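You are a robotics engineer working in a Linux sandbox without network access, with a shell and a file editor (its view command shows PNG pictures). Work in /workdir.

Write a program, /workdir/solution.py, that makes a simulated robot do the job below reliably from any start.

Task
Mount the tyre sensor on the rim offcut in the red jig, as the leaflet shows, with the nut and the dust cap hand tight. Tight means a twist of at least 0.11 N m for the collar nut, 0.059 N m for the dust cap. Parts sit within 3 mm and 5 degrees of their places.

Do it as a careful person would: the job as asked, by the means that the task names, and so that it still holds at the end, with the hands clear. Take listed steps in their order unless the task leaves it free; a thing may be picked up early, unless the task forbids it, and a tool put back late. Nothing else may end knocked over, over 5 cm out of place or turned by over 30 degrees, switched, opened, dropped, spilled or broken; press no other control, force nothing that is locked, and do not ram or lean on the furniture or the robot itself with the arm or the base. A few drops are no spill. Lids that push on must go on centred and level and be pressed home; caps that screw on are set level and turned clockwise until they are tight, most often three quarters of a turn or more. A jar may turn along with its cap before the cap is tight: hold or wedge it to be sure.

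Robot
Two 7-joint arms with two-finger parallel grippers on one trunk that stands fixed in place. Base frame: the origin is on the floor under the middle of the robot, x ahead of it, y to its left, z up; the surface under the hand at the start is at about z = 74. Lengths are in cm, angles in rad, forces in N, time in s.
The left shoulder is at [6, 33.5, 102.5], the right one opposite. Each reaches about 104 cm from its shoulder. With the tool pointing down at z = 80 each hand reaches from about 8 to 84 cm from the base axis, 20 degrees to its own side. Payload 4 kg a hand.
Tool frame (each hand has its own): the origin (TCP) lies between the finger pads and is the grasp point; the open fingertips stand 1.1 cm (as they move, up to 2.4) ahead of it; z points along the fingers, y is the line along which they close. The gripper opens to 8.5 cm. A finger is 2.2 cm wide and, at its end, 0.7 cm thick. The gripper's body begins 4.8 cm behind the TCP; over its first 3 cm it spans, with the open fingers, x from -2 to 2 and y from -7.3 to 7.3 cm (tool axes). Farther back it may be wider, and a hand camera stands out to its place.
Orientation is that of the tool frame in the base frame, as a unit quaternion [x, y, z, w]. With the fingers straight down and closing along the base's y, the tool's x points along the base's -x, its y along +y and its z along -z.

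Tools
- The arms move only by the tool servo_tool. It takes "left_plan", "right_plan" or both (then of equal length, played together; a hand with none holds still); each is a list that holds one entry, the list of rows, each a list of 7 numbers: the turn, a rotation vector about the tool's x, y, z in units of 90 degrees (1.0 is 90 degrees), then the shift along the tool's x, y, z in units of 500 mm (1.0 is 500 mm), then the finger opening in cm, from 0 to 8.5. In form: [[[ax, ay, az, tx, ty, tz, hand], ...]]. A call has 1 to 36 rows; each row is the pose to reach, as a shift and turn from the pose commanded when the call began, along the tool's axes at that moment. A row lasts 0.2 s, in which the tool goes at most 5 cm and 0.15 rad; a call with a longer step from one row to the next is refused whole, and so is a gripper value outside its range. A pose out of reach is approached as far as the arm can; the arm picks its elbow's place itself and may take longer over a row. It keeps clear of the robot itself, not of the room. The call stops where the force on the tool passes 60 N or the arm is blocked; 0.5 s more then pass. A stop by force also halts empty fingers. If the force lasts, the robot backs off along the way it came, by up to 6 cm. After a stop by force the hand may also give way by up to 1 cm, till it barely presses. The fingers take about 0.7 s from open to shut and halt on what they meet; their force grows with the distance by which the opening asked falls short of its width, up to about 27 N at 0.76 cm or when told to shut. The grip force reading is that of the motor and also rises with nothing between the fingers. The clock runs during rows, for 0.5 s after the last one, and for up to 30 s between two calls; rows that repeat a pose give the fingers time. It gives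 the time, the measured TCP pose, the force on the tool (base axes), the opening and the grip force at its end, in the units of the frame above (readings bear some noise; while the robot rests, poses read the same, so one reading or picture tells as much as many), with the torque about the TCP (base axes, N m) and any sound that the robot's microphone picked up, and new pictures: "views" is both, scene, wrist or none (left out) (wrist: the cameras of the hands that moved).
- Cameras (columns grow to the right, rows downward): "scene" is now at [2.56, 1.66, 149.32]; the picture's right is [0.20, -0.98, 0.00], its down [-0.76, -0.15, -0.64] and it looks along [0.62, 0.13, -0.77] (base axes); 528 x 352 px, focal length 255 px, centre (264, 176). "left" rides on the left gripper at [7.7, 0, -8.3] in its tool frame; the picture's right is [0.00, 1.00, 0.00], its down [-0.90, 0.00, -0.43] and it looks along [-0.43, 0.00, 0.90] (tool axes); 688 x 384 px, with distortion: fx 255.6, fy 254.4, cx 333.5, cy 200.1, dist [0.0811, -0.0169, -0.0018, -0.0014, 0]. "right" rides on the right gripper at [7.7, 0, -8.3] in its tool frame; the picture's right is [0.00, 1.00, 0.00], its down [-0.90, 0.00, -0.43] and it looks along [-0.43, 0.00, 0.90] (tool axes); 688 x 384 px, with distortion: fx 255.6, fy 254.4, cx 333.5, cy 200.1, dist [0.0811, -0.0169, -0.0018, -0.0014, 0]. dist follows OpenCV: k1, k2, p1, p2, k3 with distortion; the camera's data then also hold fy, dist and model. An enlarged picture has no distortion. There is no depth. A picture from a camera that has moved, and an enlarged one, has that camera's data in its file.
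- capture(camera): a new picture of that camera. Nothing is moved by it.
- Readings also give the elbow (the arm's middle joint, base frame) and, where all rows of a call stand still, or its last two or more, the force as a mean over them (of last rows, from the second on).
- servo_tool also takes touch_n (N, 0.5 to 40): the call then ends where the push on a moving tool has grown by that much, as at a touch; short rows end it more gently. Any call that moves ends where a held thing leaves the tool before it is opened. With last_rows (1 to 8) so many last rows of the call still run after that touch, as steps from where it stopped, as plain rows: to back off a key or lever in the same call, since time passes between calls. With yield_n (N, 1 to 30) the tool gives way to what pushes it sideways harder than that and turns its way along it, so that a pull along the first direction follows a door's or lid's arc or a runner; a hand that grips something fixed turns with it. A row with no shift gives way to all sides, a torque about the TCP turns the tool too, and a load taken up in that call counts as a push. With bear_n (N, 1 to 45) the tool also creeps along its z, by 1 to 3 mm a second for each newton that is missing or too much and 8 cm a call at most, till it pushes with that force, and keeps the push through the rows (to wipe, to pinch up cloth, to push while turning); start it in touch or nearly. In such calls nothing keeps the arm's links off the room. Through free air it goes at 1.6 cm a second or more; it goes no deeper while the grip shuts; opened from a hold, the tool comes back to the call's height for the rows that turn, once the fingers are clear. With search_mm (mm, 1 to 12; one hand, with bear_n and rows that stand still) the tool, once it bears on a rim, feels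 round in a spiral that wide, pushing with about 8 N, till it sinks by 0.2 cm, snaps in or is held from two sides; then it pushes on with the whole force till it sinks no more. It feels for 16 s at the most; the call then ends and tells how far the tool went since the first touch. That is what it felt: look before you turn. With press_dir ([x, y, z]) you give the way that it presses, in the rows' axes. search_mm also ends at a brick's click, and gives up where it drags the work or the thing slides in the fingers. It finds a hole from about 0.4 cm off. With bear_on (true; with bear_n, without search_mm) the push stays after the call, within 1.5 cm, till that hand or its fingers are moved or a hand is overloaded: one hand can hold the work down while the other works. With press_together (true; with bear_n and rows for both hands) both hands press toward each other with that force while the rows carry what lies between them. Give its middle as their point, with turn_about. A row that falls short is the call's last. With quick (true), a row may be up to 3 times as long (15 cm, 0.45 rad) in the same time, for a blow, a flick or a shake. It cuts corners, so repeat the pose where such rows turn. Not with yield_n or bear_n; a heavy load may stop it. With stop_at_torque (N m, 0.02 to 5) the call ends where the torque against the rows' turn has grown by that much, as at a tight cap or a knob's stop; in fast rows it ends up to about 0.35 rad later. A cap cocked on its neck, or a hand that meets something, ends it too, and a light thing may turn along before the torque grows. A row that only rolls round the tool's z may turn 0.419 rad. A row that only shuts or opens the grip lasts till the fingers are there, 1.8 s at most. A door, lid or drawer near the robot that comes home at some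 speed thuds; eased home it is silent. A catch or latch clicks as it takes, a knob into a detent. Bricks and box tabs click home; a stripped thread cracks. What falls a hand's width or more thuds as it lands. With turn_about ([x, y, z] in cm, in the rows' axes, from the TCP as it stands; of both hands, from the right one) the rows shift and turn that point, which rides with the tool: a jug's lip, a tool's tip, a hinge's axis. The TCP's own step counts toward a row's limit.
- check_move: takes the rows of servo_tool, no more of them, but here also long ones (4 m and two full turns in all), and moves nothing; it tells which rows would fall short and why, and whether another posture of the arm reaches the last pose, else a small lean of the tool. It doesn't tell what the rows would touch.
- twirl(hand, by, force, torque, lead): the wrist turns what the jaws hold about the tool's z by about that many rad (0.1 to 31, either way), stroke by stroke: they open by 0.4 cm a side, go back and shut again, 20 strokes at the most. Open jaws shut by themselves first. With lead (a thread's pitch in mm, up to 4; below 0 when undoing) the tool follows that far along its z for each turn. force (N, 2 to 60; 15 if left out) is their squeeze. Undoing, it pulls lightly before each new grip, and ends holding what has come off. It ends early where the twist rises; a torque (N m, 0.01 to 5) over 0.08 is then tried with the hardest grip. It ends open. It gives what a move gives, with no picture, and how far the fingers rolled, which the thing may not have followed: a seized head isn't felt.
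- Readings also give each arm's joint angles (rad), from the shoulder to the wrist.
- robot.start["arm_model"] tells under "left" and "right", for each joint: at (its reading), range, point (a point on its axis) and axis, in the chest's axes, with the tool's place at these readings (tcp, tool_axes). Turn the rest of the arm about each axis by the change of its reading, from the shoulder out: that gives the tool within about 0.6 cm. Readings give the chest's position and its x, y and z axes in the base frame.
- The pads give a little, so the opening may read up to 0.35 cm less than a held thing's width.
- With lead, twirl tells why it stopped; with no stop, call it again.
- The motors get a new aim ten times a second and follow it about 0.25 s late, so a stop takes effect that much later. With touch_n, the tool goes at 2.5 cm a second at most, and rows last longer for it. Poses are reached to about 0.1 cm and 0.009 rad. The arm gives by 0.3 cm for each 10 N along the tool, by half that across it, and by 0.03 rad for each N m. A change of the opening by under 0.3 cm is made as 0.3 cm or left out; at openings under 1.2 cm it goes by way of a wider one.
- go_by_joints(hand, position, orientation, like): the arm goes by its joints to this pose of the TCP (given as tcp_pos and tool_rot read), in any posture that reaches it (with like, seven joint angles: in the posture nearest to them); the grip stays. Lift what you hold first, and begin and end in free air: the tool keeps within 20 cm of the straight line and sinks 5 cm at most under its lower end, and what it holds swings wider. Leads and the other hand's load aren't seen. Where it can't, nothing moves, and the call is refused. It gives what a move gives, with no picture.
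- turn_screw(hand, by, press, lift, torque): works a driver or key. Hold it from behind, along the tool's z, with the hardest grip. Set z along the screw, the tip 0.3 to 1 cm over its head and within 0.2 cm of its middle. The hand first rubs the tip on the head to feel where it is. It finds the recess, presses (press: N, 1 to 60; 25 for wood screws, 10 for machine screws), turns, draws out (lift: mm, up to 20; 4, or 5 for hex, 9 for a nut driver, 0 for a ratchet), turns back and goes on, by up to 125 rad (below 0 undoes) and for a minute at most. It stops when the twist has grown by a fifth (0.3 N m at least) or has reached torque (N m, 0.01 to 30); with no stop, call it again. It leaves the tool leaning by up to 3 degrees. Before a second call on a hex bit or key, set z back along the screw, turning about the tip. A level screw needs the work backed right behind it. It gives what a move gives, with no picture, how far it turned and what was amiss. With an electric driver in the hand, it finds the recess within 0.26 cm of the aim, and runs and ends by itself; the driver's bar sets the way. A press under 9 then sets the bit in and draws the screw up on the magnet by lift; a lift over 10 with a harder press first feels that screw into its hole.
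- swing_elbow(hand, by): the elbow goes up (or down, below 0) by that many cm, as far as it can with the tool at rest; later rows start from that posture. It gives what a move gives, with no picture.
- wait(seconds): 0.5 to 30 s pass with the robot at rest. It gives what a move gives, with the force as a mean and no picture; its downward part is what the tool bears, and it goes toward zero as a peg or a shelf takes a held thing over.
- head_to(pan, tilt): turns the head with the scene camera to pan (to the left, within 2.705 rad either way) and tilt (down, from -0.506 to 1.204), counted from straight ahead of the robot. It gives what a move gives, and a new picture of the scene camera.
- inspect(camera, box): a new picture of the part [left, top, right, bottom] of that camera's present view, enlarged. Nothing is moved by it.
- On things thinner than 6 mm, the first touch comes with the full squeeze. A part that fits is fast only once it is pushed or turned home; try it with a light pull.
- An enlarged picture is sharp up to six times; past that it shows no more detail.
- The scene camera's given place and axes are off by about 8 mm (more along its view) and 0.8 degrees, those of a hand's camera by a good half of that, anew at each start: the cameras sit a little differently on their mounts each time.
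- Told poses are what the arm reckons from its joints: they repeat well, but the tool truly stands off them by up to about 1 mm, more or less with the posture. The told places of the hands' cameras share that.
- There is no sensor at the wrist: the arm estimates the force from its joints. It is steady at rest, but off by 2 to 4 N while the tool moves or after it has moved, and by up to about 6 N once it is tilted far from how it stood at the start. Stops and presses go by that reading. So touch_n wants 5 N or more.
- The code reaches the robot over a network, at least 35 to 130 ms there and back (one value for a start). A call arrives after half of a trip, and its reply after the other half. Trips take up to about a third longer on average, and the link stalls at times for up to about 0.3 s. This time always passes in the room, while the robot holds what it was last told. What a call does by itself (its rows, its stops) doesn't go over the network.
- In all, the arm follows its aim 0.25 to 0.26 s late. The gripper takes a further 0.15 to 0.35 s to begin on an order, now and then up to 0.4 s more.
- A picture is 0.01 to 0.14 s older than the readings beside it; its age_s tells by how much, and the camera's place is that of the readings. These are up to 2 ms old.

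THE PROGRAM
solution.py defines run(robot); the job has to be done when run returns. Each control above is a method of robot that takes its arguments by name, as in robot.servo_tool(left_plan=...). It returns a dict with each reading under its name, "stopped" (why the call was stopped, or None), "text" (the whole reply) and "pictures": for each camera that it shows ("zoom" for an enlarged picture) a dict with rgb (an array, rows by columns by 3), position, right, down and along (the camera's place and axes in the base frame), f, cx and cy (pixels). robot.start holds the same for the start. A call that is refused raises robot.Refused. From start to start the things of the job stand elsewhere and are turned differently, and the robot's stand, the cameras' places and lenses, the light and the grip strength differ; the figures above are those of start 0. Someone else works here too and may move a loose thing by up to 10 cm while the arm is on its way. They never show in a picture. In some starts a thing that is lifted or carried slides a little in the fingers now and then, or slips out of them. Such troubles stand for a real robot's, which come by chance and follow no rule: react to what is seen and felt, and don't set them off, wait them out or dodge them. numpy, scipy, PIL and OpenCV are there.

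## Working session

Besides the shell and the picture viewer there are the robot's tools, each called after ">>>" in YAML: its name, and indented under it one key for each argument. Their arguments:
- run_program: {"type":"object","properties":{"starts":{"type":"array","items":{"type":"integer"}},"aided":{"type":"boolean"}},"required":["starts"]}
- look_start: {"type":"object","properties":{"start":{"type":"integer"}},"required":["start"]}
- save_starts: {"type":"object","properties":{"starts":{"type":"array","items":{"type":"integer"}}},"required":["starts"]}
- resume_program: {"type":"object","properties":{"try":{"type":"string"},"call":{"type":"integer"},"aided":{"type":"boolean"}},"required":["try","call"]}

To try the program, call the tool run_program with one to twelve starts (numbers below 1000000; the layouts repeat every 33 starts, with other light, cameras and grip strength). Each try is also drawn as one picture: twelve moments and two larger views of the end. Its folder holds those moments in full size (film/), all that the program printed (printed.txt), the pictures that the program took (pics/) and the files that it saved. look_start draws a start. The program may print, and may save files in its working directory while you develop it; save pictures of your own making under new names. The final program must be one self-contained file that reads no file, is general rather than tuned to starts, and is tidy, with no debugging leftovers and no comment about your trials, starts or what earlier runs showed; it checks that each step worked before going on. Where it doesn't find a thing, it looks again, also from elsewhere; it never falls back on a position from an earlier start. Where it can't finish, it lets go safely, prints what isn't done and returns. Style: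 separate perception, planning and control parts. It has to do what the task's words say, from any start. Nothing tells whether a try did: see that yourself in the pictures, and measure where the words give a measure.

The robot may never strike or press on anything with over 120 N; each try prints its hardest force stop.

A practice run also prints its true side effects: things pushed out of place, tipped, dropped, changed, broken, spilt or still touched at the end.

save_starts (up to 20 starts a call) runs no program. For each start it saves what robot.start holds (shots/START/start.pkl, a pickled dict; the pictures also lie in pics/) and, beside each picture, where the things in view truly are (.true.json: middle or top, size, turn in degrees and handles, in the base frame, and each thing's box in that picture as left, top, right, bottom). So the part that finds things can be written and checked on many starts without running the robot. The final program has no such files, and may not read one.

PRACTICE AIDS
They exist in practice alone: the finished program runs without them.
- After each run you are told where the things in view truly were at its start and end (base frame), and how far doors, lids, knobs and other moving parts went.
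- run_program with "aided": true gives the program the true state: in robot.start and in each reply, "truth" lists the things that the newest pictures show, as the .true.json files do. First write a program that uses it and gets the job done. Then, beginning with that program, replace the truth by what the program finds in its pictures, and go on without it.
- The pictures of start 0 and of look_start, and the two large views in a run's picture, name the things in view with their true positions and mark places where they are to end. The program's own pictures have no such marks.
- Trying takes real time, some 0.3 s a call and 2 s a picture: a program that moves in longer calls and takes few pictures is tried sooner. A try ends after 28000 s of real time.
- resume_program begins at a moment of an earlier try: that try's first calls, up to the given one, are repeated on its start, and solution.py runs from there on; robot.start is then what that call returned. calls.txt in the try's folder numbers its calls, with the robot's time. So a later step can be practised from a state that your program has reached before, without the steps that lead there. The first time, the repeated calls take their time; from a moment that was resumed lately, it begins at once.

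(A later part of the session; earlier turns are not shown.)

```bash
cd /workdir && wc -l src/*.py && cat src/60_job.py
```

```text
  188 src/10_geometry.py
  253 src/20_models.py
  461 src/30_perception.py
  333 src/40_planning.py
  101 src/50_control.py
  484 src/60_job.py
    4 src/70_run.py
 1824 total

# ======================================================================================
# Looking: moves the hand's camera about and keeps the scene up to date.
# ======================================================================================

TILES = [(u, v, u + 268, v + 150) for v in (0, 126) for u in (0, 210, 420)]
SEARCH = [(0, 0), (1, 0), (-1, 0), (0, 1), (0, -1), (0.8, 0.8), (-0.8, -0.8), (0.8, -0.8), (-0.8, 0.8)]


class Scout:
    def __init__(self, arm, eye, planner):
        self.arm, self.eye, self.planner, self.scene = arm, eye, planner, planner.scene

    def travel(self, goal):
        """Up to a height that clears everything, across, and down to the goal."""
        height = self.scene.level + self.scene.TRAVEL
        way = [raised(p, height - p[2, 3]) for p in (self.arm.aim, goal) if p[2, 3] < height - 0.2]
        self.arm.move(*way, goal, settle=True)

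    def overviews(self):
        """Views of the whole board, from one station after another."""
        for station in self.planner.stations(self.eye.mount):
            self.travel(station)
            view = self.eye.whole()
            if self.eye.balance(view):
                self.scene.add_board(blue_ground(view, self.scene.level))
                yield view

    def get_bearings(self):
        """Find the jig, learn the camera's mount and the board's height from it, and note where the parts lie."""
        scene = self.scene
        for whole in self.overviews():
            found = sightings(whole, JIG, scene.level, scene.in_work_area)
            if found and found[0][0] > SEEN:
                tiles = [self.eye.zoom(box) for box in TILES]
                if self.calibrate(found[0][1]):
                    break
        else:
            raise Trouble("the jig is nowhere to be seen")
        scene.board = None
        scene.add_board(blue_ground(whole, scene.level))
        clutter = pegs_and_holders(whole, scene.level)
        scene.clutter = clutter[scene.beyond_board(clutter) < -1.0]
        for part in (RIM, SENSOR, GROMMET, NUT, CAP):
            found = self.candidates(part, whole, tiles, part.flat_tilts[:1])
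            log("survey", part.name, [(round(s, 2), p[:3, 3]) for s, p in found[:3]])  #DBG
            if found:
                scene.loose[part] = found[0][1]

    def calibrate(self, guess):
        """View the jig from all round to fit the camera's mount; tells whether that worked."""
        middle, views, places = apply(guess, (0, 0, 2.5)), [], []
        self.arm.opening = 5.0
        for roll, pitch in ((0.0, 0.45), (-1.3, 0.2), (-2.4, -0.3), (1.3, 0.0), (2.4, -0.35)):
            self.travel(self.planner.around(middle, roll, pitch))
            view = self.eye.look(np.vstack([apply(guess, JIG.shape.corners), apply(self.arm.pose, (0, 0, 2))]), 1.5)
            found = sightings(view, JIG, self.scene.level, near(middle, 2.4))
            log("calib view", [round(s, 2) for s, _ in found])  #DBG
            if found and found[0][0] > SEEN:
                views.append(view)
                places.append(found[0][1])
        if len(views) < 4:
            return False
        score, jig = self.eye.calibrate(views, facing_front(views, places))
        log("calibrated", round(score, 2), six_of(inverse(self.eye.told_mount) @ self.eye.mount), six_of(jig))  #DBG
        self.scene.jig, self.scene.level = jig, jig[2, 3]
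        return score > SEEN

    # ---- Loose parts ----

    def candidates(self, part, whole, tiles, tilts):
        scene = self.scene
        others = scene.bodies(but=(part,))
        found = [item for view in (tiles if part.small else [whole])
                 for item in sightings(view, part, scene.level, scene.in_work_area, tilts, others)]
        return [item for item in best_first(found) if item[0] > SEEN]

    def close_look(self, part, middle, radius):
        """The best (score, pose) for a loose part whose middle is within this radius of a point."""
        scene, views = self.scene, []
        floors = scene.floors(middle)
        for aside in (-6.0, 6.0):
            self.travel(self.planner.overhead(self.eye.mount, middle, 25.5, aside))
            views.append(self.eye.look([(*middle[:2], floor) for floor in floors], radius + 0.8 * part.radius))
        return resting_pose(views, part, floors, near(middle, radius), scene.bodies(but=(part,)))

    def spots(self, part):
        """Where to look, and how far around: where the part was last, then wherever the board shows its like."""
        scene = self.scene
        if part in scene.loose:
            yield apply(scene.loose.pop(part), part.middle), 2.4
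        for count, whole in enumerate(self.overviews()):
            tiles = [self.eye.zoom(box) for box in TILES] if part.small else []
            for score, guess in self.candidates(part, whole, tiles, part.flat_tilts)[:2]:
                log("candidate", part.name, round(score, 2), six_of(guess))  #DBG
                yield apply(guess, part.middle), 2.4
            if count % 3 == 0:
                yield scene.jig[:3, 3], 9.0

    def find(self, part):
        """Measure where a loose part lies. A doubtful sighting is accepted only when other spots show no better."""
        best = (0.0, None)
        for count, (middle, radius) in enumerate(self.spots(part)):
            found = self.close_look(part, middle, radius)
            if found[0] > SEEN and radius > 3:
                found = self.close_look(part, apply(found[1], part.middle), 2.4)
            best = best_first([found, best])[0]
            if best[0] > SEEN + max(0.2 - 0.02 * count, 0.1):
                place = self.scene.loose[part] = best[1]
                if best is found and len(self.scene.floors(place[:3, 3])) > 1:
                    self.track_jig([(part.shape, place)])
                return place
        raise Trouble(f"the {part.name} is nowhere to be seen")

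    # ---- The jig ----

    def track_jig(self, others=()):
        """Fit the jig, with all that sits on it, to a view from here; tells whether it is still about there."""
        scene, thing = self.scene, assembly(self.scene.seated)
        view = self.eye.look(apply(scene.jig, thing.shape.corners), 0.5)
        score, jig = refine([view], thing, scene.jig, (0.2, 0.2, 0.01, 0, 0, 0.02), others, reaches=(12, 6, 3))
        log("  jig", round(score, 2), six_of(inverse(scene.jig) @ jig))  #DBG
        if score > SEEN + 0.1:
            scene.jig = raised(jig, scene.level - jig[2, 3])
        return score > SEEN + 0.1

    def find_jig(self):
        """Look all over the board for the jig, which has been pushed aside but not turned round."""
        scene, thing = self.scene, assembly(self.scene.seated)
        for whole in self.overviews():
            found = sightings(whole, thing, scene.level, scene.in_work_area)
            log("find jig", [(round(s, 2), six_of(p)) for s, p in found[:1]])  #DBG
            if found and found[0][0] > SEEN + 0.1:
                place = turned_like(found[0][1], scene.jig)
                scene.jig = upright((*place[:2, 3], scene.level), heading(place))
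                return
        raise Trouble("the jig is nowhere to be seen")

    def view_jig(self):
        """Views of the jig and of the stem from two sides, with the jig's pose fitted to them."""
        scene = self.scene
        for _ in range(3):
            wide, close = [], []
            for roll in (-0.9, 0.9):
                self.travel(self.planner.around(apply(scene.jig, (0, 0, 5.0)), roll, 0.0, 11.5))
                wide.append(self.eye.look(apply(scene.jig, JIG.shape.corners), 0.3))
                close.append(self.eye.look(apply(scene.jig, [(0, 0, 4.5), (0, 0, 9.7)]), 1.2))
            score, jig = refine_widely(wide, JIG, scene.jig, (0.1, 0.1, 0.01, 0, 0, 0.02), scene.bodies(but=(JIG,)))
            log("  inspect jig", round(score, 2), six_of(inverse(scene.jig) @ jig))  #DBG
            if score > SEEN - 0.15 * (RIM in scene.seated):
                scene.jig = raised(jig, scene.level - jig[2, 3])
                return wide, close
            self.find_jig()
        raise Trouble("the jig can't be made out")

    def inspect_jig(self, part):
        """Measure how this part, the sensor and the rim sit on the jig; tells whether the part shows there."""
        scene, scores = self.scene, {}
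        wide, close = self.view_jig()
        for member, inner in reversed(scene.seated.items()):
            if member is part or not member.small:
                spread = (0.1, 0.1, 0.15 if member is part else 0.01, 0.02, 0.02, 0.35 if member is NUT else 0.01)
                scores[member], place = refine_widely(wide if member is RIM else wide + close, member,
                                                      scene.jig @ inner, spread, scene.bodies(but=(member,)))
                if scores[member] > SEEN:
                    scene.seated[member] = inverse(scene.jig) @ place
                log("  check", member.name, round(scores[member], 2), six_of(inverse(scene.jig) @ place))  #DBG
        return scores[part] > SEEN + 0.1


# ======================================================================================
# Handling: takes, carries, sets down and tightens.
# ======================================================================================


@dataclass
class Load:
    """What the fingers hold."""

    part: Part
    grip: Grip
    held: np.ndarray  # its pose in the tool frame


class Handler:
    def __init__(self, scout):
        self.scout, self.arm, self.eye = scout, scout.arm, scout.eye
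        self.planner, self.scene = scout.planner, scout.scene
        self.load = None

    def lower(self, tool, force=7.0):
        """Feel down to a pose; gives the height left to go. A stop with nothing in the way is tried again."""
        for _ in range(3):
            before = self.arm.pose[2, 3]
            if self.arm.feel(tool, force) or before - self.arm.pose[2, 3] < 0.1 or self.arm.force[2] > force:
                break
        log("  lowered", round(self.arm.pose[2, 3] - tool[2, 3], 2), self.arm.force)  #DBG
        return self.arm.pose[2, 3] - tool[2, 3]

    def take_hold(self, tool, grip, name):
        """From just above, bring the open fingers down round a thing and shut them on it."""
        if self.lower(tool) > 0.2:
            raise Trouble(f"the fingers met something on the way to the {name}")
        self.arm.grip(grip.shut)
        log("  gripped", self.arm.width, six_of(inverse(tool) @ self.arm.pose), self.arm.force)  #DBG
        if not -0.3 < self.arm.width - grip.width < 0.5:
            raise Trouble(f"the fingers did not close on the {name}")

    def let_go(self, opening):
        self.load = None
        self.arm.grip(opening)
        back = self.arm.aim @ shift(z=-2.0 * (abs(self.arm.aim[2, 1]) > 0.3))
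        self.arm.move(back, raised(back, 3.0), step=1.0)

    def slide_jig(self, goal):
        arm, scene = self.arm, self.scene
        grip, grasp = self.planner.sliding(goal)
        log("slide jig", six_of(inverse(scene.jig) @ goal), grip, arm.reach.coordinates(scene.jig @ grasp))  #DBG
        arm.opening = grip.opening
        self.scout.travel(raised(scene.jig @ grasp, 3.0))
        if self.scout.track_jig():
            self.take_hold(scene.jig @ grasp, grip, JIG.name)
            arm.feel(goal @ grasp, 25.0, step=0.25)
            scene.jig = upright((*(arm.pose @ inverse(grasp))[:2, 3], scene.level), heading(goal))
            self.let_go(grip.opening)
        if not self.scout.track_jig():
            self.scout.find_jig()

    def pick_up(self, part, grip, grasp):
        arm, place = self.arm, self.scene.loose[part]
        log("taking", part.name, part.grips.index(grip), six_of(place), arm.reach.coordinates(place @ grasp))  #DBG
        arm.opening = grip.opening
        self.scout.travel(raised(place @ grasp, 4.0 if part is SENSOR else 3.0))
        view = self.eye.look(apply(place, part.shape.corners), 0.8)
        score, seen = refine([view], part, place, (0.15, 0.15, 0.01, 0, 0, 0.03), self.scene.bodies(but=(part,)),
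                             reaches=(12, 6, 3))
        log("  pre-grasp", round(score, 2), six_of(inverse(place) @ seen))  #DBG
        if score < SEEN:
            raise Trouble(f"the {part.name} is no longer where it was")
        self.take_hold(seen @ grasp, grip, part.name)
        held = inverse(arm.pose) @ seen
        self.load = Load(part, grip, shift(y=-apply(held, grip.point)[1]) @ held)
        del self.scene.loose[part]
        arm.move(raised(arm.aim, 2.5), step=0.5)

    def sight_load(self):
        """Measure anew how the part lies in the fingers."""
        load = self.load
        view = self.eye.look(apply(self.arm.pose @ load.held, load.part.shape.corners), 0.7)
        score, held = held_pose(view, load.part, load.grip, load.held)
        if score > SEEN:
            load.held = held
        elif self.arm.width < load.grip.width / 3:
            raise Dropped(f"the {load.part.name} is not in the fingers")

    def sight_jig(self):
        return self.scout.track_jig([(self.load.part.shape, self.arm.pose @ self.load.held)])

    def bring_over(self, inner):
        """Hold the part just over the jig, to go to this pose in its frame; tells whether the jig is still there."""
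        arm, scene, load = self.arm, self.scene, self.load
        part = load.part

        def hover():
            return raised(scene.jig @ inner @ inverse(load.held), part.entry + 0.5 - part.seat)

        height = max(scene.level + scene.TRAVEL, hover()[2, 3] + 1.5)
        lookout = raised(hover(), height - hover()[2, 3])
        if part is RIM:
            lookout = lookout @ shift(y=11.0 * np.sign((arm.reach.shoulder - lookout[:3, 3]) @ lookout[:3, 1]))
        self.scout.travel(lookout)
        self.sight_load()
        if not self.sight_jig():
            return False
        if part is RIM:
            self.scout.travel(raised(hover(), height - hover()[2, 3]))
        for _ in range(3):
            before = hover()
            arm.move(raised(before, 1.0), before, step=1.5, settle=True)
            self.sight_load()
            if part is not RIM and not self.sight_jig():
                return False
            if distance(before, hover()) < 0.1:
                break
        arm.move(hover(), settle=True)
        return True

    def work_in(self, goal, reach):
        """Lower the part till it rests, and where it catches try again around there; gives the height left to go."""
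        arm = self.arm
        for count, (along, across) in enumerate(SEARCH):
            aim = shift(*reach * (along * np.cross(Z, goal[:3, 1]) + across * goal[:3, 1])) @ goal
            if count:
                arm.move(raised(arm.aim, 0.5), raised(aim, arm.aim[2, 3] + 0.5 - aim[2, 3]), step=0.3, settle=True)
            left = self.lower(raised(aim, -0.5)) - 0.5
            log("  part above its seat by", round(left, 2), (arm.pose - goal)[:2, 3])  #DBG
            if left < 0.25:
                break
        return left

    def set_on_jig(self):
        """Put what the fingers hold into its place; tells whether it could be let go there."""
        scene, load = self.scene, self.load
        part = load.part
        for reach in (0.1, 0.17, 0.1, 0.3):
            plan = self.planner.placing(part, load.grip, load.held)
            if plan is None:
                break
            log("placing", part.name, round(plan[0], 2), self.arm.reach.coordinates(plan[1] @ inverse(load.held)))  #DBG
            inner = inverse(scene.jig) @ plan[1]
            if not self.bring_over(inner):
                self.scout.find_jig()
                continue
            goal = scene.jig @ inner @ inverse(load.held)
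            left = self.work_in(goal, reach)
            if left < 0.25 or part.small and left < part.entry - part.seat - 0.5:
                scene.seated[part] = inner
                self.let_go(load.grip.opening)
                return True
            self.arm.move(raised(self.arm.aim, part.entry + 0.5 - part.seat - left), step=0.5)
        return False

    def put_down(self):
        """Lay what the fingers hold on a bare spot of the board."""
        load = self.load
        target = self.planner.laying(load.part, load.grip, load.held)
        log("parking", load.part.name, six_of(target), self.arm.reach.coordinates(target @ inverse(load.held)))  #DBG
        self.scout.travel(raised(target @ inverse(load.held), 2.5))
        self.sight_load()
        self.arm.move(raised(target @ inverse(load.held), 1.5), step=1.0, settle=True)
        self.lower(raised(target @ inverse(load.held), -0.6))
        self.scene.loose[load.part] = target
        self.let_go(load.grip.opening)

    def tighten(self, part):
        arm, scene, thread, grip = self.arm, self.scene, THREADS[part], part.grips[0]
        axis = scene.seat(part)[:3, 3]
        height = max(scene.seated[part][2, 3], thread.home)

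        def tool(roll=0.0):
            return shift(*axis[:2], scene.level + height) @ grasp_on(grip, arm.reach.easy_yaw(axis) + roll, 0.0)

        arm.opening = grip.opening
        self.scout.travel(raised(tool(), 2.0))
        if self.lower(tool()) > 0.2:
            raise Trouble(f"the fingers met something on the way to the {part.name}")
        for _ in range(6):
            tight = arm.twirl(4 * np.pi, thread)
            log("  twirl", arm.stopped, six_of(inverse(tool()) @ arm.pose)[:3])  #DBG
            height = thread.home if tight else max(height - thread.lead / 5, thread.home)
            arm.move(tool(), settle=True)
            if tight:
                break
        else:
            raise Trouble(f"the {part.name} does not get tight")
        arm.grip(0.0)
        widths = [arm.width]
        for roll in np.arange(0.2, thread.snug + 0.1, 0.2):
            arm.move(tool(-roll))
            widths.append(arm.width)
            if arm.width > min(widths) + 0.1:
                break
        log("  snug", widths)  #DBG
        scene.seated[part][2, 3] = thread.home
        self.let_go(grip.opening)


# ======================================================================================
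# The job.
# ======================================================================================


class Job:
    TRIES = 12

    def __init__(self, robot):
        self.robot = robot
        self.arm = Arm(robot, "left")
        self.eye = Eye(robot, self.arm)
        self.scene = Scene(TABLE + BOARD_THICKNESS)
        self.planner = Planner(self.arm.reach, self.scene)
        self.scout = Scout(self.arm, self.eye, self.planner)
        self.handler = Handler(self.scout)
        self.drawn = np.zeros(3)  # how far the jig has been slid to get it within reach

    def make_room(self):
        """The left arm does the work, so the right one goes aside."""
        right = Arm(self.robot, "right")
        start = right.aim
        right.play([shift(-1.6 * k, -3.4 * k, 0.4 * k) @ start @ turn(Z, 0.1 * k) for k in range(1, 6)])
        return True

    def survey(self):
        with contextlib.suppress(Trouble):
            self.arm.unfold(next(self.planner.stations(self.eye.mount)))
        self.scout.get_bearings()
        return True

    def slide_jig(self, goal):
        before = self.scene.jig
        self.handler.slide_jig(goal)
        if distance(self.scene.jig, goal) < distance(before, goal):
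            self.drawn += (self.scene.jig - before)[:3, 3]

    def fetch(self, part, place):
        """Take a loose part to its place on the jig; tells whether it got there or was only made easier to take."""
        scene, handler = self.scene, self.handler
        plan = self.planner.taking(part, place)
        if plan is None:
            away = (scene.jig - place)[:3, 3] * (1, 1, 0)
            if np.linalg.norm(away) > 13 or apply(place, part.middle)[2] > scene.level + JIG_DECK + 0.3:
                raise Trouble(f"there is no way to take the {part.name}")
            self.slide_jig(self.planner.jig_slid(3.0 * unit(away)))
            return False
        handler.pick_up(part, *plan)
        if lean(place) < FALLEN and handler.set_on_jig():
            return True
        handler.put_down()
        return False

    def mount(self, part):
        """One try at getting a part into its place and making it fast; tells whether it is."""
        scene, handler = self.scene, self.handler
        if self.planner.shortfall(scene.jig, 0.25).any():
            self.slide_jig(self.planner.jig_slid(self.planner.shortfall(scene.jig, 0.9)))
            return False
        if part in scene.seated:
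            scene.loose[part] = scene.jig @ scene.seated.pop(part)
        place = self.scout.find(part)
        if scene.in_place(part, place):
            scene.seated[part] = inverse(scene.jig) @ scene.loose.pop(part)
        elif not self.fetch(part, place):
            return False
        if part in THREADS:
            handler.tighten(part)
        if not (self.scout.inspect_jig(part) and scene.in_place(part, scene.jig @ scene.seated[part])):
            raise Trouble(f"the {part.name} does not sit in its place")
        if part in THREADS and scene.seated[part][2, 3] > THREADS[part].home + 0.25:
            raise Trouble(f"the {part.name} is not screwed home")
        return True

    def put_jig_back(self):
        if np.linalg.norm(self.drawn) > 4.0:
            self.slide_jig(shift(*-self.drawn) @ self.scene.jig)
        return np.linalg.norm(self.drawn) <= 4.0

    def free_hand(self, trouble):
        """After a step went wrong: lay down what is still held, open the fingers and lift them clear."""
        arm, handler = self.arm, self.handler
        if handler.load and not isinstance(trouble, Dropped):
            with contextlib.suppress(Trouble):
                handler.put_down()
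        if handler.load:
            self.scene.loose[handler.load.part] = arm.pose @ handler.load.held
        with contextlib.suppress(Trouble):
            handler.let_go(arm.width + 1.0)

    def persist(self, step):
        """Do a step till it tells that it is done; gives what stood in its way if it never does."""
        trouble = "it took too many tries"
        for _ in range(self.TRIES):
            try:
                if step():
                    return None
            except Trouble as mishap:
                log("TROUBLE", mishap, self.arm.width, self.arm.pose[:3, 3])  #DBG
                trouble = str(mishap)
                self.free_hand(mishap)
        return trouble

    def do(self):
        steps = {"move the right arm aside": self.make_room, "find the jig": self.survey}
        for part in ORDER:
            steps[f"{'tighten' if part in THREADS else 'fit'} the {part.name}"] = functools.partial(self.mount, part)
        steps["put the jig back"] = self.put_jig_back
        steps = self.remaining(steps)  #DBG
        for done, step in enumerate(steps.values()):
            trouble = self.persist(step)
            log("STEP", list(steps)[done], trouble)  #DBG
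            if trouble:
                print(f"Stopped, as {trouble}. Not done: {', '.join(list(steps)[done:])}.")
                break
        with contextlib.suppress(Trouble):
            self.scout.travel(raised(self.arm.aim, 8.0))
```

```bash
cd /workdir && cat src/10_geometry.py src/20_models.py
```

```text
import contextlib
import functools
import itertools
from dataclasses import dataclass

import cv2
import numpy as np
from scipy.optimize import least_squares
from scipy.spatial import ConvexHull
from scipy.spatial.transform import Rotation

# ======================================================================================
# Geometry. Lengths are in cm, angles in rad; a pose is a 4 x 4 matrix.
# ======================================================================================

X, Y, Z = np.eye(3)


def unit(v):
    v = np.asarray(v, float)
    return v / np.maximum(np.linalg.norm(v, axis=-1, keepdims=True), 1e-12)


def pose(position=(0, 0, 0), axes=np.eye(3)):
    out = np.eye(4)
    out[:3, :3], out[:3, 3] = axes, position
    return out


def shift(x=0.0, y=0.0, z=0.0):
    return pose((x, y, z))


def turn(axis, angle):
    return pose(axes=cv2.Rodrigues(np.asarray(axis, float) * angle)[0])


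def nudge(six):
    """The pose given by a shift and a rotation vector."""
    return pose(six[:3], cv2.Rodrigues(np.array(six[3:6], float))[0])


def six_of(p):
    return np.r_[p[:3, 3], Rotation.from_matrix(p[:3, :3]).as_rotvec()]


def inverse(p):
    return pose(-p[:3, :3].T @ p[:3, 3], p[:3, :3].T)


def apply(p, points):
    return np.asarray(points, float) @ p[:3, :3].T + p[:3, 3]


def heading(p):
    return float(np.arctan2(p[1, 0], p[0, 0]))


def lean(p):
    """How far a pose's z axis is off the vertical."""
    return float(np.arccos(np.clip(p[2, 2], -1, 1)))


def wrap(angle, period=2 * np.pi):
    return (angle + period / 2) % period - period / 2


def upright(position, yaw=0.0):
    return shift(*position) @ turn(Z, yaw)


def raised(p, height):
    return shift(z=height) @ p


def distance(a, b):
    return float(np.linalg.norm(a[:3, 3] - b[:3, 3]))


def swing(start, end):
    """The rotation vector that takes one direction to another by the shortest way."""
    axis = np.cross(start, end)
    return unit(axis) * np.arctan2(np.linalg.norm(axis), np.dot(start, end))


def polygon(radius, z, count):
    angles = np.arange(count) * 2 * np.pi / count
    return np.stack([radius * np.cos(angles), radius * np.sin(angles), np.full(count, float(z))], axis=1)


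class Shape:
    """Sample points on the edges of a body, with the convex solids that can hide them."""

    SKIN = 0.02

    def __init__(self, spacing):
        self.spacing = spacing
        self.points, self.tangents, self.radii = np.zeros((0, 3)), np.zeros((0, 3)), np.zeros(0)
        self.faces = np.zeros((0, 2, 3))
        self.solids, self.corners = [], np.zeros((0, 3))

    def _add(self, points, tangents, radius=0.0, faces=0.0):
        for r in ([radius, -radius] if radius else [0.0]):
            self.points = np.vstack([self.points, points])
            self.tangents = np.vstack([self.tangents, np.broadcast_to(tangents, points.shape)])
            self.radii = np.r_[self.radii, np.full(len(points), r)]
            self.faces = np.vstack([self.faces, np.broadcast_to(faces, (len(points), 2, 3))])

    def line(self, a, b, radius=0.0, faces=0.0):
        """A sharp edge, the outline of a rod, or the rounded edge between faces with these two normals."""
        a, b = np.array(a, float), np.array(b, float)
        count = max(1, int(np.linalg.norm(b - a) / self.spacing + 0.537))
        self._add(a + np.outer((np.arange(count) + 0.5) / count, b - a), unit(b - a), radius, faces)

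    def loop(self, points):
        for a, b in zip(points, np.roll(points, -1, axis=0)):
            self.line(a, b)

    def circle(self, radius, z, x=0.0, y=0.0):
        count = max(12, int(2 * np.pi * radius / self.spacing + 0.537))
        ring = polygon(1.0, 0.0, count)
        self._add(radius * ring + (x, y, z), np.cross(Z, ring))

    def solid(self, corners, bevel=0.0):
        corners = np.array(corners, float)
        planes = ConvexHull(corners).equations
        planes = planes[np.unique(planes.round(5), axis=0, return_index=True)[1]]
        self.solids.append(planes + (0, 0, 0, self.SKIN + 0.3 * bevel))
        self.corners = np.vstack([self.corners, corners])

    def prism(self, face, sweep, edges=True):
        face = np.array(face, float)
        self.solid(np.vstack([face, face + sweep]))
        if edges:
            self.loop(face)
            self.loop(face + sweep)
            for corner in face:
                self.line(corner, corner + sweep)

    def box(self, xs, ys, zs, bevel=0.0, edges=True):
        self.solid(list(itertools.product(xs, ys, zs)), bevel)
        core = [(min(s) + bevel, max(s) - bevel) for s in (xs, ys, zs)]
        for a, b in itertools.combinations(itertools.product(*core), 2):
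            across = np.equal(a, b)
            if edges and across.sum() == 2:
                self.line(a, b, bevel, np.diag(np.sign(a - np.mean(core, axis=1)))[across])

    def drum(self, radius, low, high, x=0.0, y=0.0, top_radius=None):
        """An upright cylinder, or with a top radius a cone, without its end circles."""
        self.solid(np.vstack([polygon(radius, low, 16), polygon(top_radius or radius, high, 16)]) + (x, y, 0))
        if top_radius is None:
            self.line((x, y, low), (x, y, high), radius)

    def join(self, other, place):
        """Take in another body that stands at this pose in this one's frame."""
        axes = place[:3, :3].T
        self.points = np.vstack([self.points, apply(place, other.points)])
        self.tangents = np.vstack([self.tangents, other.tangents @ axes])
        self.radii = np.r_[self.radii, other.radii]
        self.faces = np.vstack([self.faces, other.faces @ axes])
        self.solids += [planes @ inverse(place) for planes in other.solids]
        self.corners = np.vstack([self.corners, apply(place, other.corners)])

    def contour(self, eye, chosen=slice(None)):
        """The edge points as they lie for an eye at this place in the body's frame."""
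        points = self.points[chosen]
        return points + self.radii[chosen, None] * unit(np.cross(self.tangents[chosen], points - eye))

    def on_surface(self, eye):
        """Which of the contour points lie on the part of a rounded edge that really exists."""
        outward = self.contour(eye) - self.points
        return np.all(np.einsum("nk,nfk->nf", outward, self.faces) >= 0, axis=1)

    def hides(self, eye, points):
        """Which points the body hides from the eye, both given in its own frame."""
        hidden = np.zeros(len(points), bool)
        for planes in self.solids:
            start = planes[:, :3] @ eye + planes[:, 3]
            rate = (points - eye) @ planes[:, :3].T
            cut = -start / np.where(np.abs(rate) < 1e-9, 1e-9, rate)
            enter = np.where(rate <= -1e-9, cut, 0.0).max(axis=1)
            leave = np.where(rate > -1e-9, cut, 1.0).min(axis=1)
            hidden |= np.maximum(enter, 0.0) < np.minimum(leave, 1.0)
        return hidden

    def gap(self, points):
        """How far, at least, the nearest of these points is outside the body."""
        return min((points @ planes[:, :3].T + planes[:, 3]).max(axis=1).min() for planes in self.solids)

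# ======================================================================================
# Models. A part's frame has its origin in the middle of its underside, with z up.
# ======================================================================================

JIG_DECK, JIG_POSTS, PIN_SPAN = 1.8, 5.25, 5.1
SENSOR_COLLAR, STEM_TIP = 3.2, 7.2
LABEL = np.array([(-4.0, -3.7, JIG_DECK), (4.0, -3.7, JIG_DECK), (4.0, -2.3, JIG_DECK), (-4.0, -2.3, JIG_DECK)])


def jig_shape():
    shape = Shape(0.3)
    shape.box((-6.5, 6.5), (-4.0, 4.0), (0.0, JIG_DECK), 0.25)
    shape.loop(LABEL)
    wall = ((0.0, JIG_DECK), (0.0, 2.99), (0.15, 3.19), (0.5, 3.19), (0.5, JIG_DECK))
    for end in (-1, 1):
        shape.box((end * 4.3, end * 5.9), (-1.79, 1.79), (JIG_DECK, JIG_POSTS), 0.06)
        shape.drum(0.3, JIG_POSTS, 6.19, end * PIN_SPAN)
        shape.circle(0.3, JIG_POSTS, end * PIN_SPAN)
        shape.circle(0.2, 6.39, end * PIN_SPAN)
        shape.prism([(end * (3.4 + out), -1.25, z) for out, z in wall], (0, 2.5, 0))
        for side in (-1, 1):
            shape.prism([(end * 2.65, side * (0.75 + out), z) for out, z in wall], (end * 0.75, 0, 0))
    return shape


def sensor_shape():
    shape = Shape(0.15)
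    profile = []
    for quarter, (x, z) in enumerate(((2.62, 2.26), (-2.62, 2.26), (-2.62, 0.69), (2.62, 0.69))):
        arc = [np.array((np.cos(a), 0, np.sin(a))) for a in (quarter + np.linspace(0, 1, 5)) * np.pi / 2]
        profile += [(x, -0.69, z) + 0.69 * outward for outward in arc]
        shape.line((x, -0.69, z), (x, 0.69, z), 0.69, (arc[0], arc[-1]))
    shape.prism(profile, (0, 1.38, 0), edges=False)
    shape.loop(profile)
    shape.loop(profile + 1.38 * Y[None])
    for radius, low, high in ((0.75, 2.95, SENSOR_COLLAR), (0.458, SENSOR_COLLAR, 5.87), (0.376, 6.0, 7.1)):
        shape.drum(radius, low, high)
        shape.circle(radius, low)
    shape.drum(0.376, 7.1, STEM_TIP, top_radius=0.3)
    for radius, z in ((0.75, SENSOR_COLLAR), (0.376, 7.1), (0.3, STEM_TIP)):
        shape.circle(radius, z)
    return shape


def grommet_shape():
    shape = Shape(0.1)
    for radius, low, high in ((0.95, 0.0, 0.25), (0.66, 0.25, 0.71)):
        shape.drum(radius, low, high)
        shape.circle(radius, low)
        shape.circle(radius, high)
    shape.circle(0.48, 0.0)
    shape.circle(0.48, 0.71)
    return shape


def rim_shape():
    shape = Shape(0.3)
    plate = ((-2.37, 0.0), (-2.37, 0.4), (2.35, 0.4), (2.5, 0.0))
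    bend = ((2.35, 0.4), (2.8, 0.8), (3.2, 0.65), (2.5, 0.0))
    lip = ((2.8, 0.8), (2.8, 1.95), (3.0, 2.1), (3.2, 1.95), (3.2, 0.65))
    for face in (plate, bend, lip):
        shape.prism([(-6.19, y, z) for y, z in face], (12.38, 0, 0), edges=False)
    profile = plate[:3] + lip + plate[3:]
    for y, z in profile:
        shape.line((-6.19, y, z), (6.19, y, z))
    for end in (-1, 1):
        shape.loop([(end * 6.19, y, z) for y, z in profile])
    for x, radius in ((-PIN_SPAN, 0.39), (0.0, 0.72), (PIN_SPAN, 0.39)):
        shape.circle(radius, 0.0, x)
        shape.circle(radius, 0.4, x)
    return shape


def nut_shape():
    shape = Shape(0.1)
    shape.drum(0.945, 0.0, 0.17)
    shape.prism(polygon(0.814, 0.22, 6), (0, 0, 1.65))
    for radius, z in ((0.945, 0.0), (0.945, 0.17), (0.49, 0.0), (0.49, 1.87)):
        shape.circle(radius, z)
    return shape


def cap_shape():
    shape = Shape(0.08)
    shape.drum(0.646, 0.0, 1.4)
    shape.drum(0.646, 1.4, 1.56, top_radius=0.5)
    for radius, z in ((0.646, 0.0), (0.646, 1.4), (0.5, 1.56), (0.4, 0.0)):
        shape.circle(radius, z)
    return shape


def tip_lead(opening):
    """How far the fingertips stand ahead of the TCP at this opening."""
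    return float(np.sqrt(5.75**2 - (opening / 2 - 0.55) ** 2) - 3.3)


@functools.lru_cache(maxsize=64)
def hand_shape(opening):
    """The hand in the tool frame. Only the pads have edges; the rest hides things and takes up room."""
    shape = Shape(0.15)
    tip = tip_lead(opening)
    pad = ((-1.1, 3.75), (-1.1, 1.4), (-0.75, 0.0), (0.75, 0.0), (1.1, 1.4), (1.1, 3.75))
    back = ((0.7, 0.6), (1.25, 0.7), (1.75, 3.8), (0.7, 3.8))
    links = ((0.05, 3.7), (1.75, 3.4), (3.2, 4.6), (max(3.2, 5.6 - opening / 2), 9.0), (0.6 - opening / 2, 9.0))
    for side in (-1, 1):
        shape.prism([(x, side * opening / 2, tip - up) for x, up in pad], (0, side * 0.75, 0))
        for half, face in ((0.9, back), (2.0, links)):
            shape.prism([(-half, side * (opening / 2 + out), tip - up) for out, up in face], (2 * half, 0, 0), False)
    shape.box((-2.0, 2.0), (-3.0, 3.0), (-8.0, -4.8), edges=False)
    shape.box((-3.9, 3.9), (-4.3, 4.3), (-14.0, -7.8), edges=False)
    shape.box((-6.8, -3.9), (-2.2, 2.2), (-15.0, -8.0), edges=False)
    shape.box((-4.7, 8.0), (-4.7, 4.7), (-31.0, -14.0), edges=False)
    return shape


def camera_shape():
    shape = Shape(1.0)
    shape.box((6.0, 10.6), (-1.8, 1.8), (-12.0, -7.4), edges=False)
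    return shape


CAMERA_BODY = camera_shape()


@dataclass(frozen=True)
class Grip:
    """A way to hold a thing, in its own frame."""

    point: tuple  # what goes between the pads
    width: float
    depth: float  # how far the fingertips reach past that point
    spin: float = 0.0  # the pads close along y, turned by this about z
    roll: float = 0.0  # the fingers come from above, turned by this about x
    pitch: float = 0.0  # the lean of the fingers that suits best
    play: float = 1.4  # how much wider the fingers are opened to get round it
    shut: float = 0.0  # the opening that is asked for to hold it
    unease: float = 0.0  # how much worse it is than the best way

    @property
    def opening(self):
        return self.width + self.play


@dataclass(frozen=True, eq=False)
class Part:
    name: str
    shape: Shape
    colour: str
    middle: tuple  # the middle of what has that colour
    cover: float  # the least share of that colour around the middle
    turns: int  # how often it looks the same in a full turn about its z; 0 if it is round
    grips: tuple = ()  # the best one first
    seat: float = 0.0  # the height of its underside in the jig's frame once it is set in place
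    entry: float = JIG_DECK + STEM_TIP  # that height where it first meets what is there
    fallen: tuple = ()  # the angles about its x at which it can lie after a fall
    topples: tuple = ()  # the tilts from which it tips back upright by itself

    def radius(self):
        return float(np.linalg.norm(self.shape.corners - self.middle, axis=1).max())

    @property
    def small(self):
        return self.radius < 2

    @property
    def flat_tilts(self):
        """The turns from upright in which it can rest on a level top."""
        return [turn(X, roll) for roll in (0.0, *self.fallen)]

    @property
    def all_tilts(self):
        """Turns from upright that are spread over all the ways in which it may lean on something."""
        if self.small:
            return [turn(X, roll) for roll in np.linspace(0, np.pi, 10)]
        return [turn(axis, angle) for angle in np.arange(0.3, 1.6, 0.3)
                for axis in polygon(1.0, 0.0, int(18 * np.sin(angle)) + 1)]

    def resting(self, tilt):
        """Its pose with this tilt, on the plane z = 0 with its middle over the origin."""
        x, y, _ = apply(tilt, self.middle)
        return shift(-x, -y, -apply(tilt, self.shape.corners)[:, 2].min()) @ tilt

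    def yaws(self, tilt, fineness):
        """The headings to try when looking for it."""
        turns = self.turns if abs(tilt[2, 2]) > 0.99 else 1
        step = min(0.26, 2 * self.shape.spacing / fineness / self.radius)
        return np.arange(0, 2 * np.pi / turns, step) if turns else [0.0]

    def tidied(self, place, floor):
        """A measured pose without a lean, or a gap to the floor, that is only noise.

        A small part that does lean gets a level x axis.
        """
        if np.sin(lean(place)) < 0.1:
            axes = turn(Z, heading(place)) @ turn(X, np.pi * (place[2, 2] < 0))
        elif self.small:
            axes = turn(Z, np.arctan2(place[0, 2], -place[1, 2])) @ turn(X, lean(place))
        else:
            return place
        place = shift(*apply(place, self.middle)) @ axes @ inverse(shift(*self.middle))
        gap = apply(place, self.shape.corners)[:, 2].min() - floor
        return raised(place, -gap) if abs(gap) < 0.2 + 0.03 * self.radius else place


JIG = Part("jig", jig_shape(), "red", (0, 0, 3.2), 0.35, 1)
SENSOR = Part("sensor", sensor_shape(), "black", (0, 0, 1.5), 0.22, 2,
              (Grip((0, 0, 2.0), 1.38, 0.7), Grip((0, 0, 1.5), 6.62, 0.0, spin=np.pi / 2, unease=1.5)),
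              seat=JIG_DECK, entry=3.19, fallen=(np.pi / 2,))
GROMMET = Part("grommet", grommet_shape(), "orange", (0, 0, 0.355), 0.25, 0,
               (Grip((0, 0, 0.12), 1.9, 0.35, pitch=0.3), Grip((0, 0, 0.5), 1.32, 0.17, shut=1.2, unease=1.5),
                Grip((0, 0, 0.12), 1.9, 0.06, unease=1.8)),
               seat=JIG_DECK + SENSOR_COLLAR, fallen=(np.pi,), topples=(turn(X, 0.8), turn(X, 1.1)))
RIM = Part("rim", rim_shape(), "grey", (0, 0.415, 1.05), 0.6, 1,
           (*(Grip((x, 0.41, 0.3), 5.57, depth, play=1.9, unease=0.5 * abs(x) + unease)
              for x in (0.0, -3.5, 3.5) for depth, unease in ((0.55, 0.0), (0.32, 1.0), (0.15, 4.0))),
            *(Grip((x, -1.9, 0.2), 0.4, 0.6, roll=np.pi / 2, play=1.8, unease=2.0 + 0.3 * abs(x))
              for x in (0.0, -2.7, 2.7, -5.3, 5.3))),
           seat=JIG_POSTS + 0.08, fallen=(-2.82,),
           topples=tuple(turn(axis, angle) for angle in (0.6, 0.9, 1.2) for axis in (-X, Y, -Y)))
NUT = Part("collar nut", nut_shape(), "grey", (0, 0, 0.935), 0.25, 6,
           (Grip((0, 0, 1.25), 1.41, 0.5, pitch=0.2), Grip((0, 0, 1.15), 1.41, 0.0, unease=1.5),
            Grip((0, 0, 0.1), 1.89, 0.4, unease=3.0)),
           seat=6.38, fallen=(1.71, np.pi))
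CAP = Part("dust cap", cap_shape(), "green", (0, 0, 0.78), 0.35, 0,
           (Grip((0, 0, 0.9), 1.29, 0.45, pitch=0.1), Grip((0, 0, 0.75), 1.29, -0.05, unease=1.5)),
           seat=8.23, fallen=(np.pi / 2, np.pi))
ORDER = (SENSOR, GROMMET, RIM, NUT, CAP)

POST_GRIPS = [Grip((end * PIN_SPAN, 0, 4.5), width, 0.6, spin)
              for end in (-1, 1) for width, spin in ((3.58, 0.0), (1.6, np.pi / 2))]
RIM_GRIPS = [Grip((x, 0.41, JIG_POSTS + 0.3), 5.57, 0.55) for x in (-2.5, 0.0, 2.5)]


def assembly(seated):
    """The jig and the parts that sit on it, given with their poses in its frame, as one thing."""
    shape = jig_shape()
    for part, inner in seated.items():
        shape.join(part.shape, inner)
    colour, middle = (RIM.colour, (0, 0.4, JIG_POSTS + 0.4)) if RIM in seated else (JIG.colour, JIG.middle)
    return Part(JIG.name, shape, colour, middle, 0.2, 1)


@dataclass(frozen=True)
class Thread:
    lead: float  # in mm
    home: float  # the height of the part's underside in the jig's frame once it is screwed down
    torque: float  # in N m, with a good margin over what counts as tight
    snug: float  # how much further the shut fingers may roll after that


THREADS = {NUT: Thread(1.0, 5.75, 0.16, 1.2), CAP: Thread(0.8, 8.05, 0.10, 0.6)}
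```

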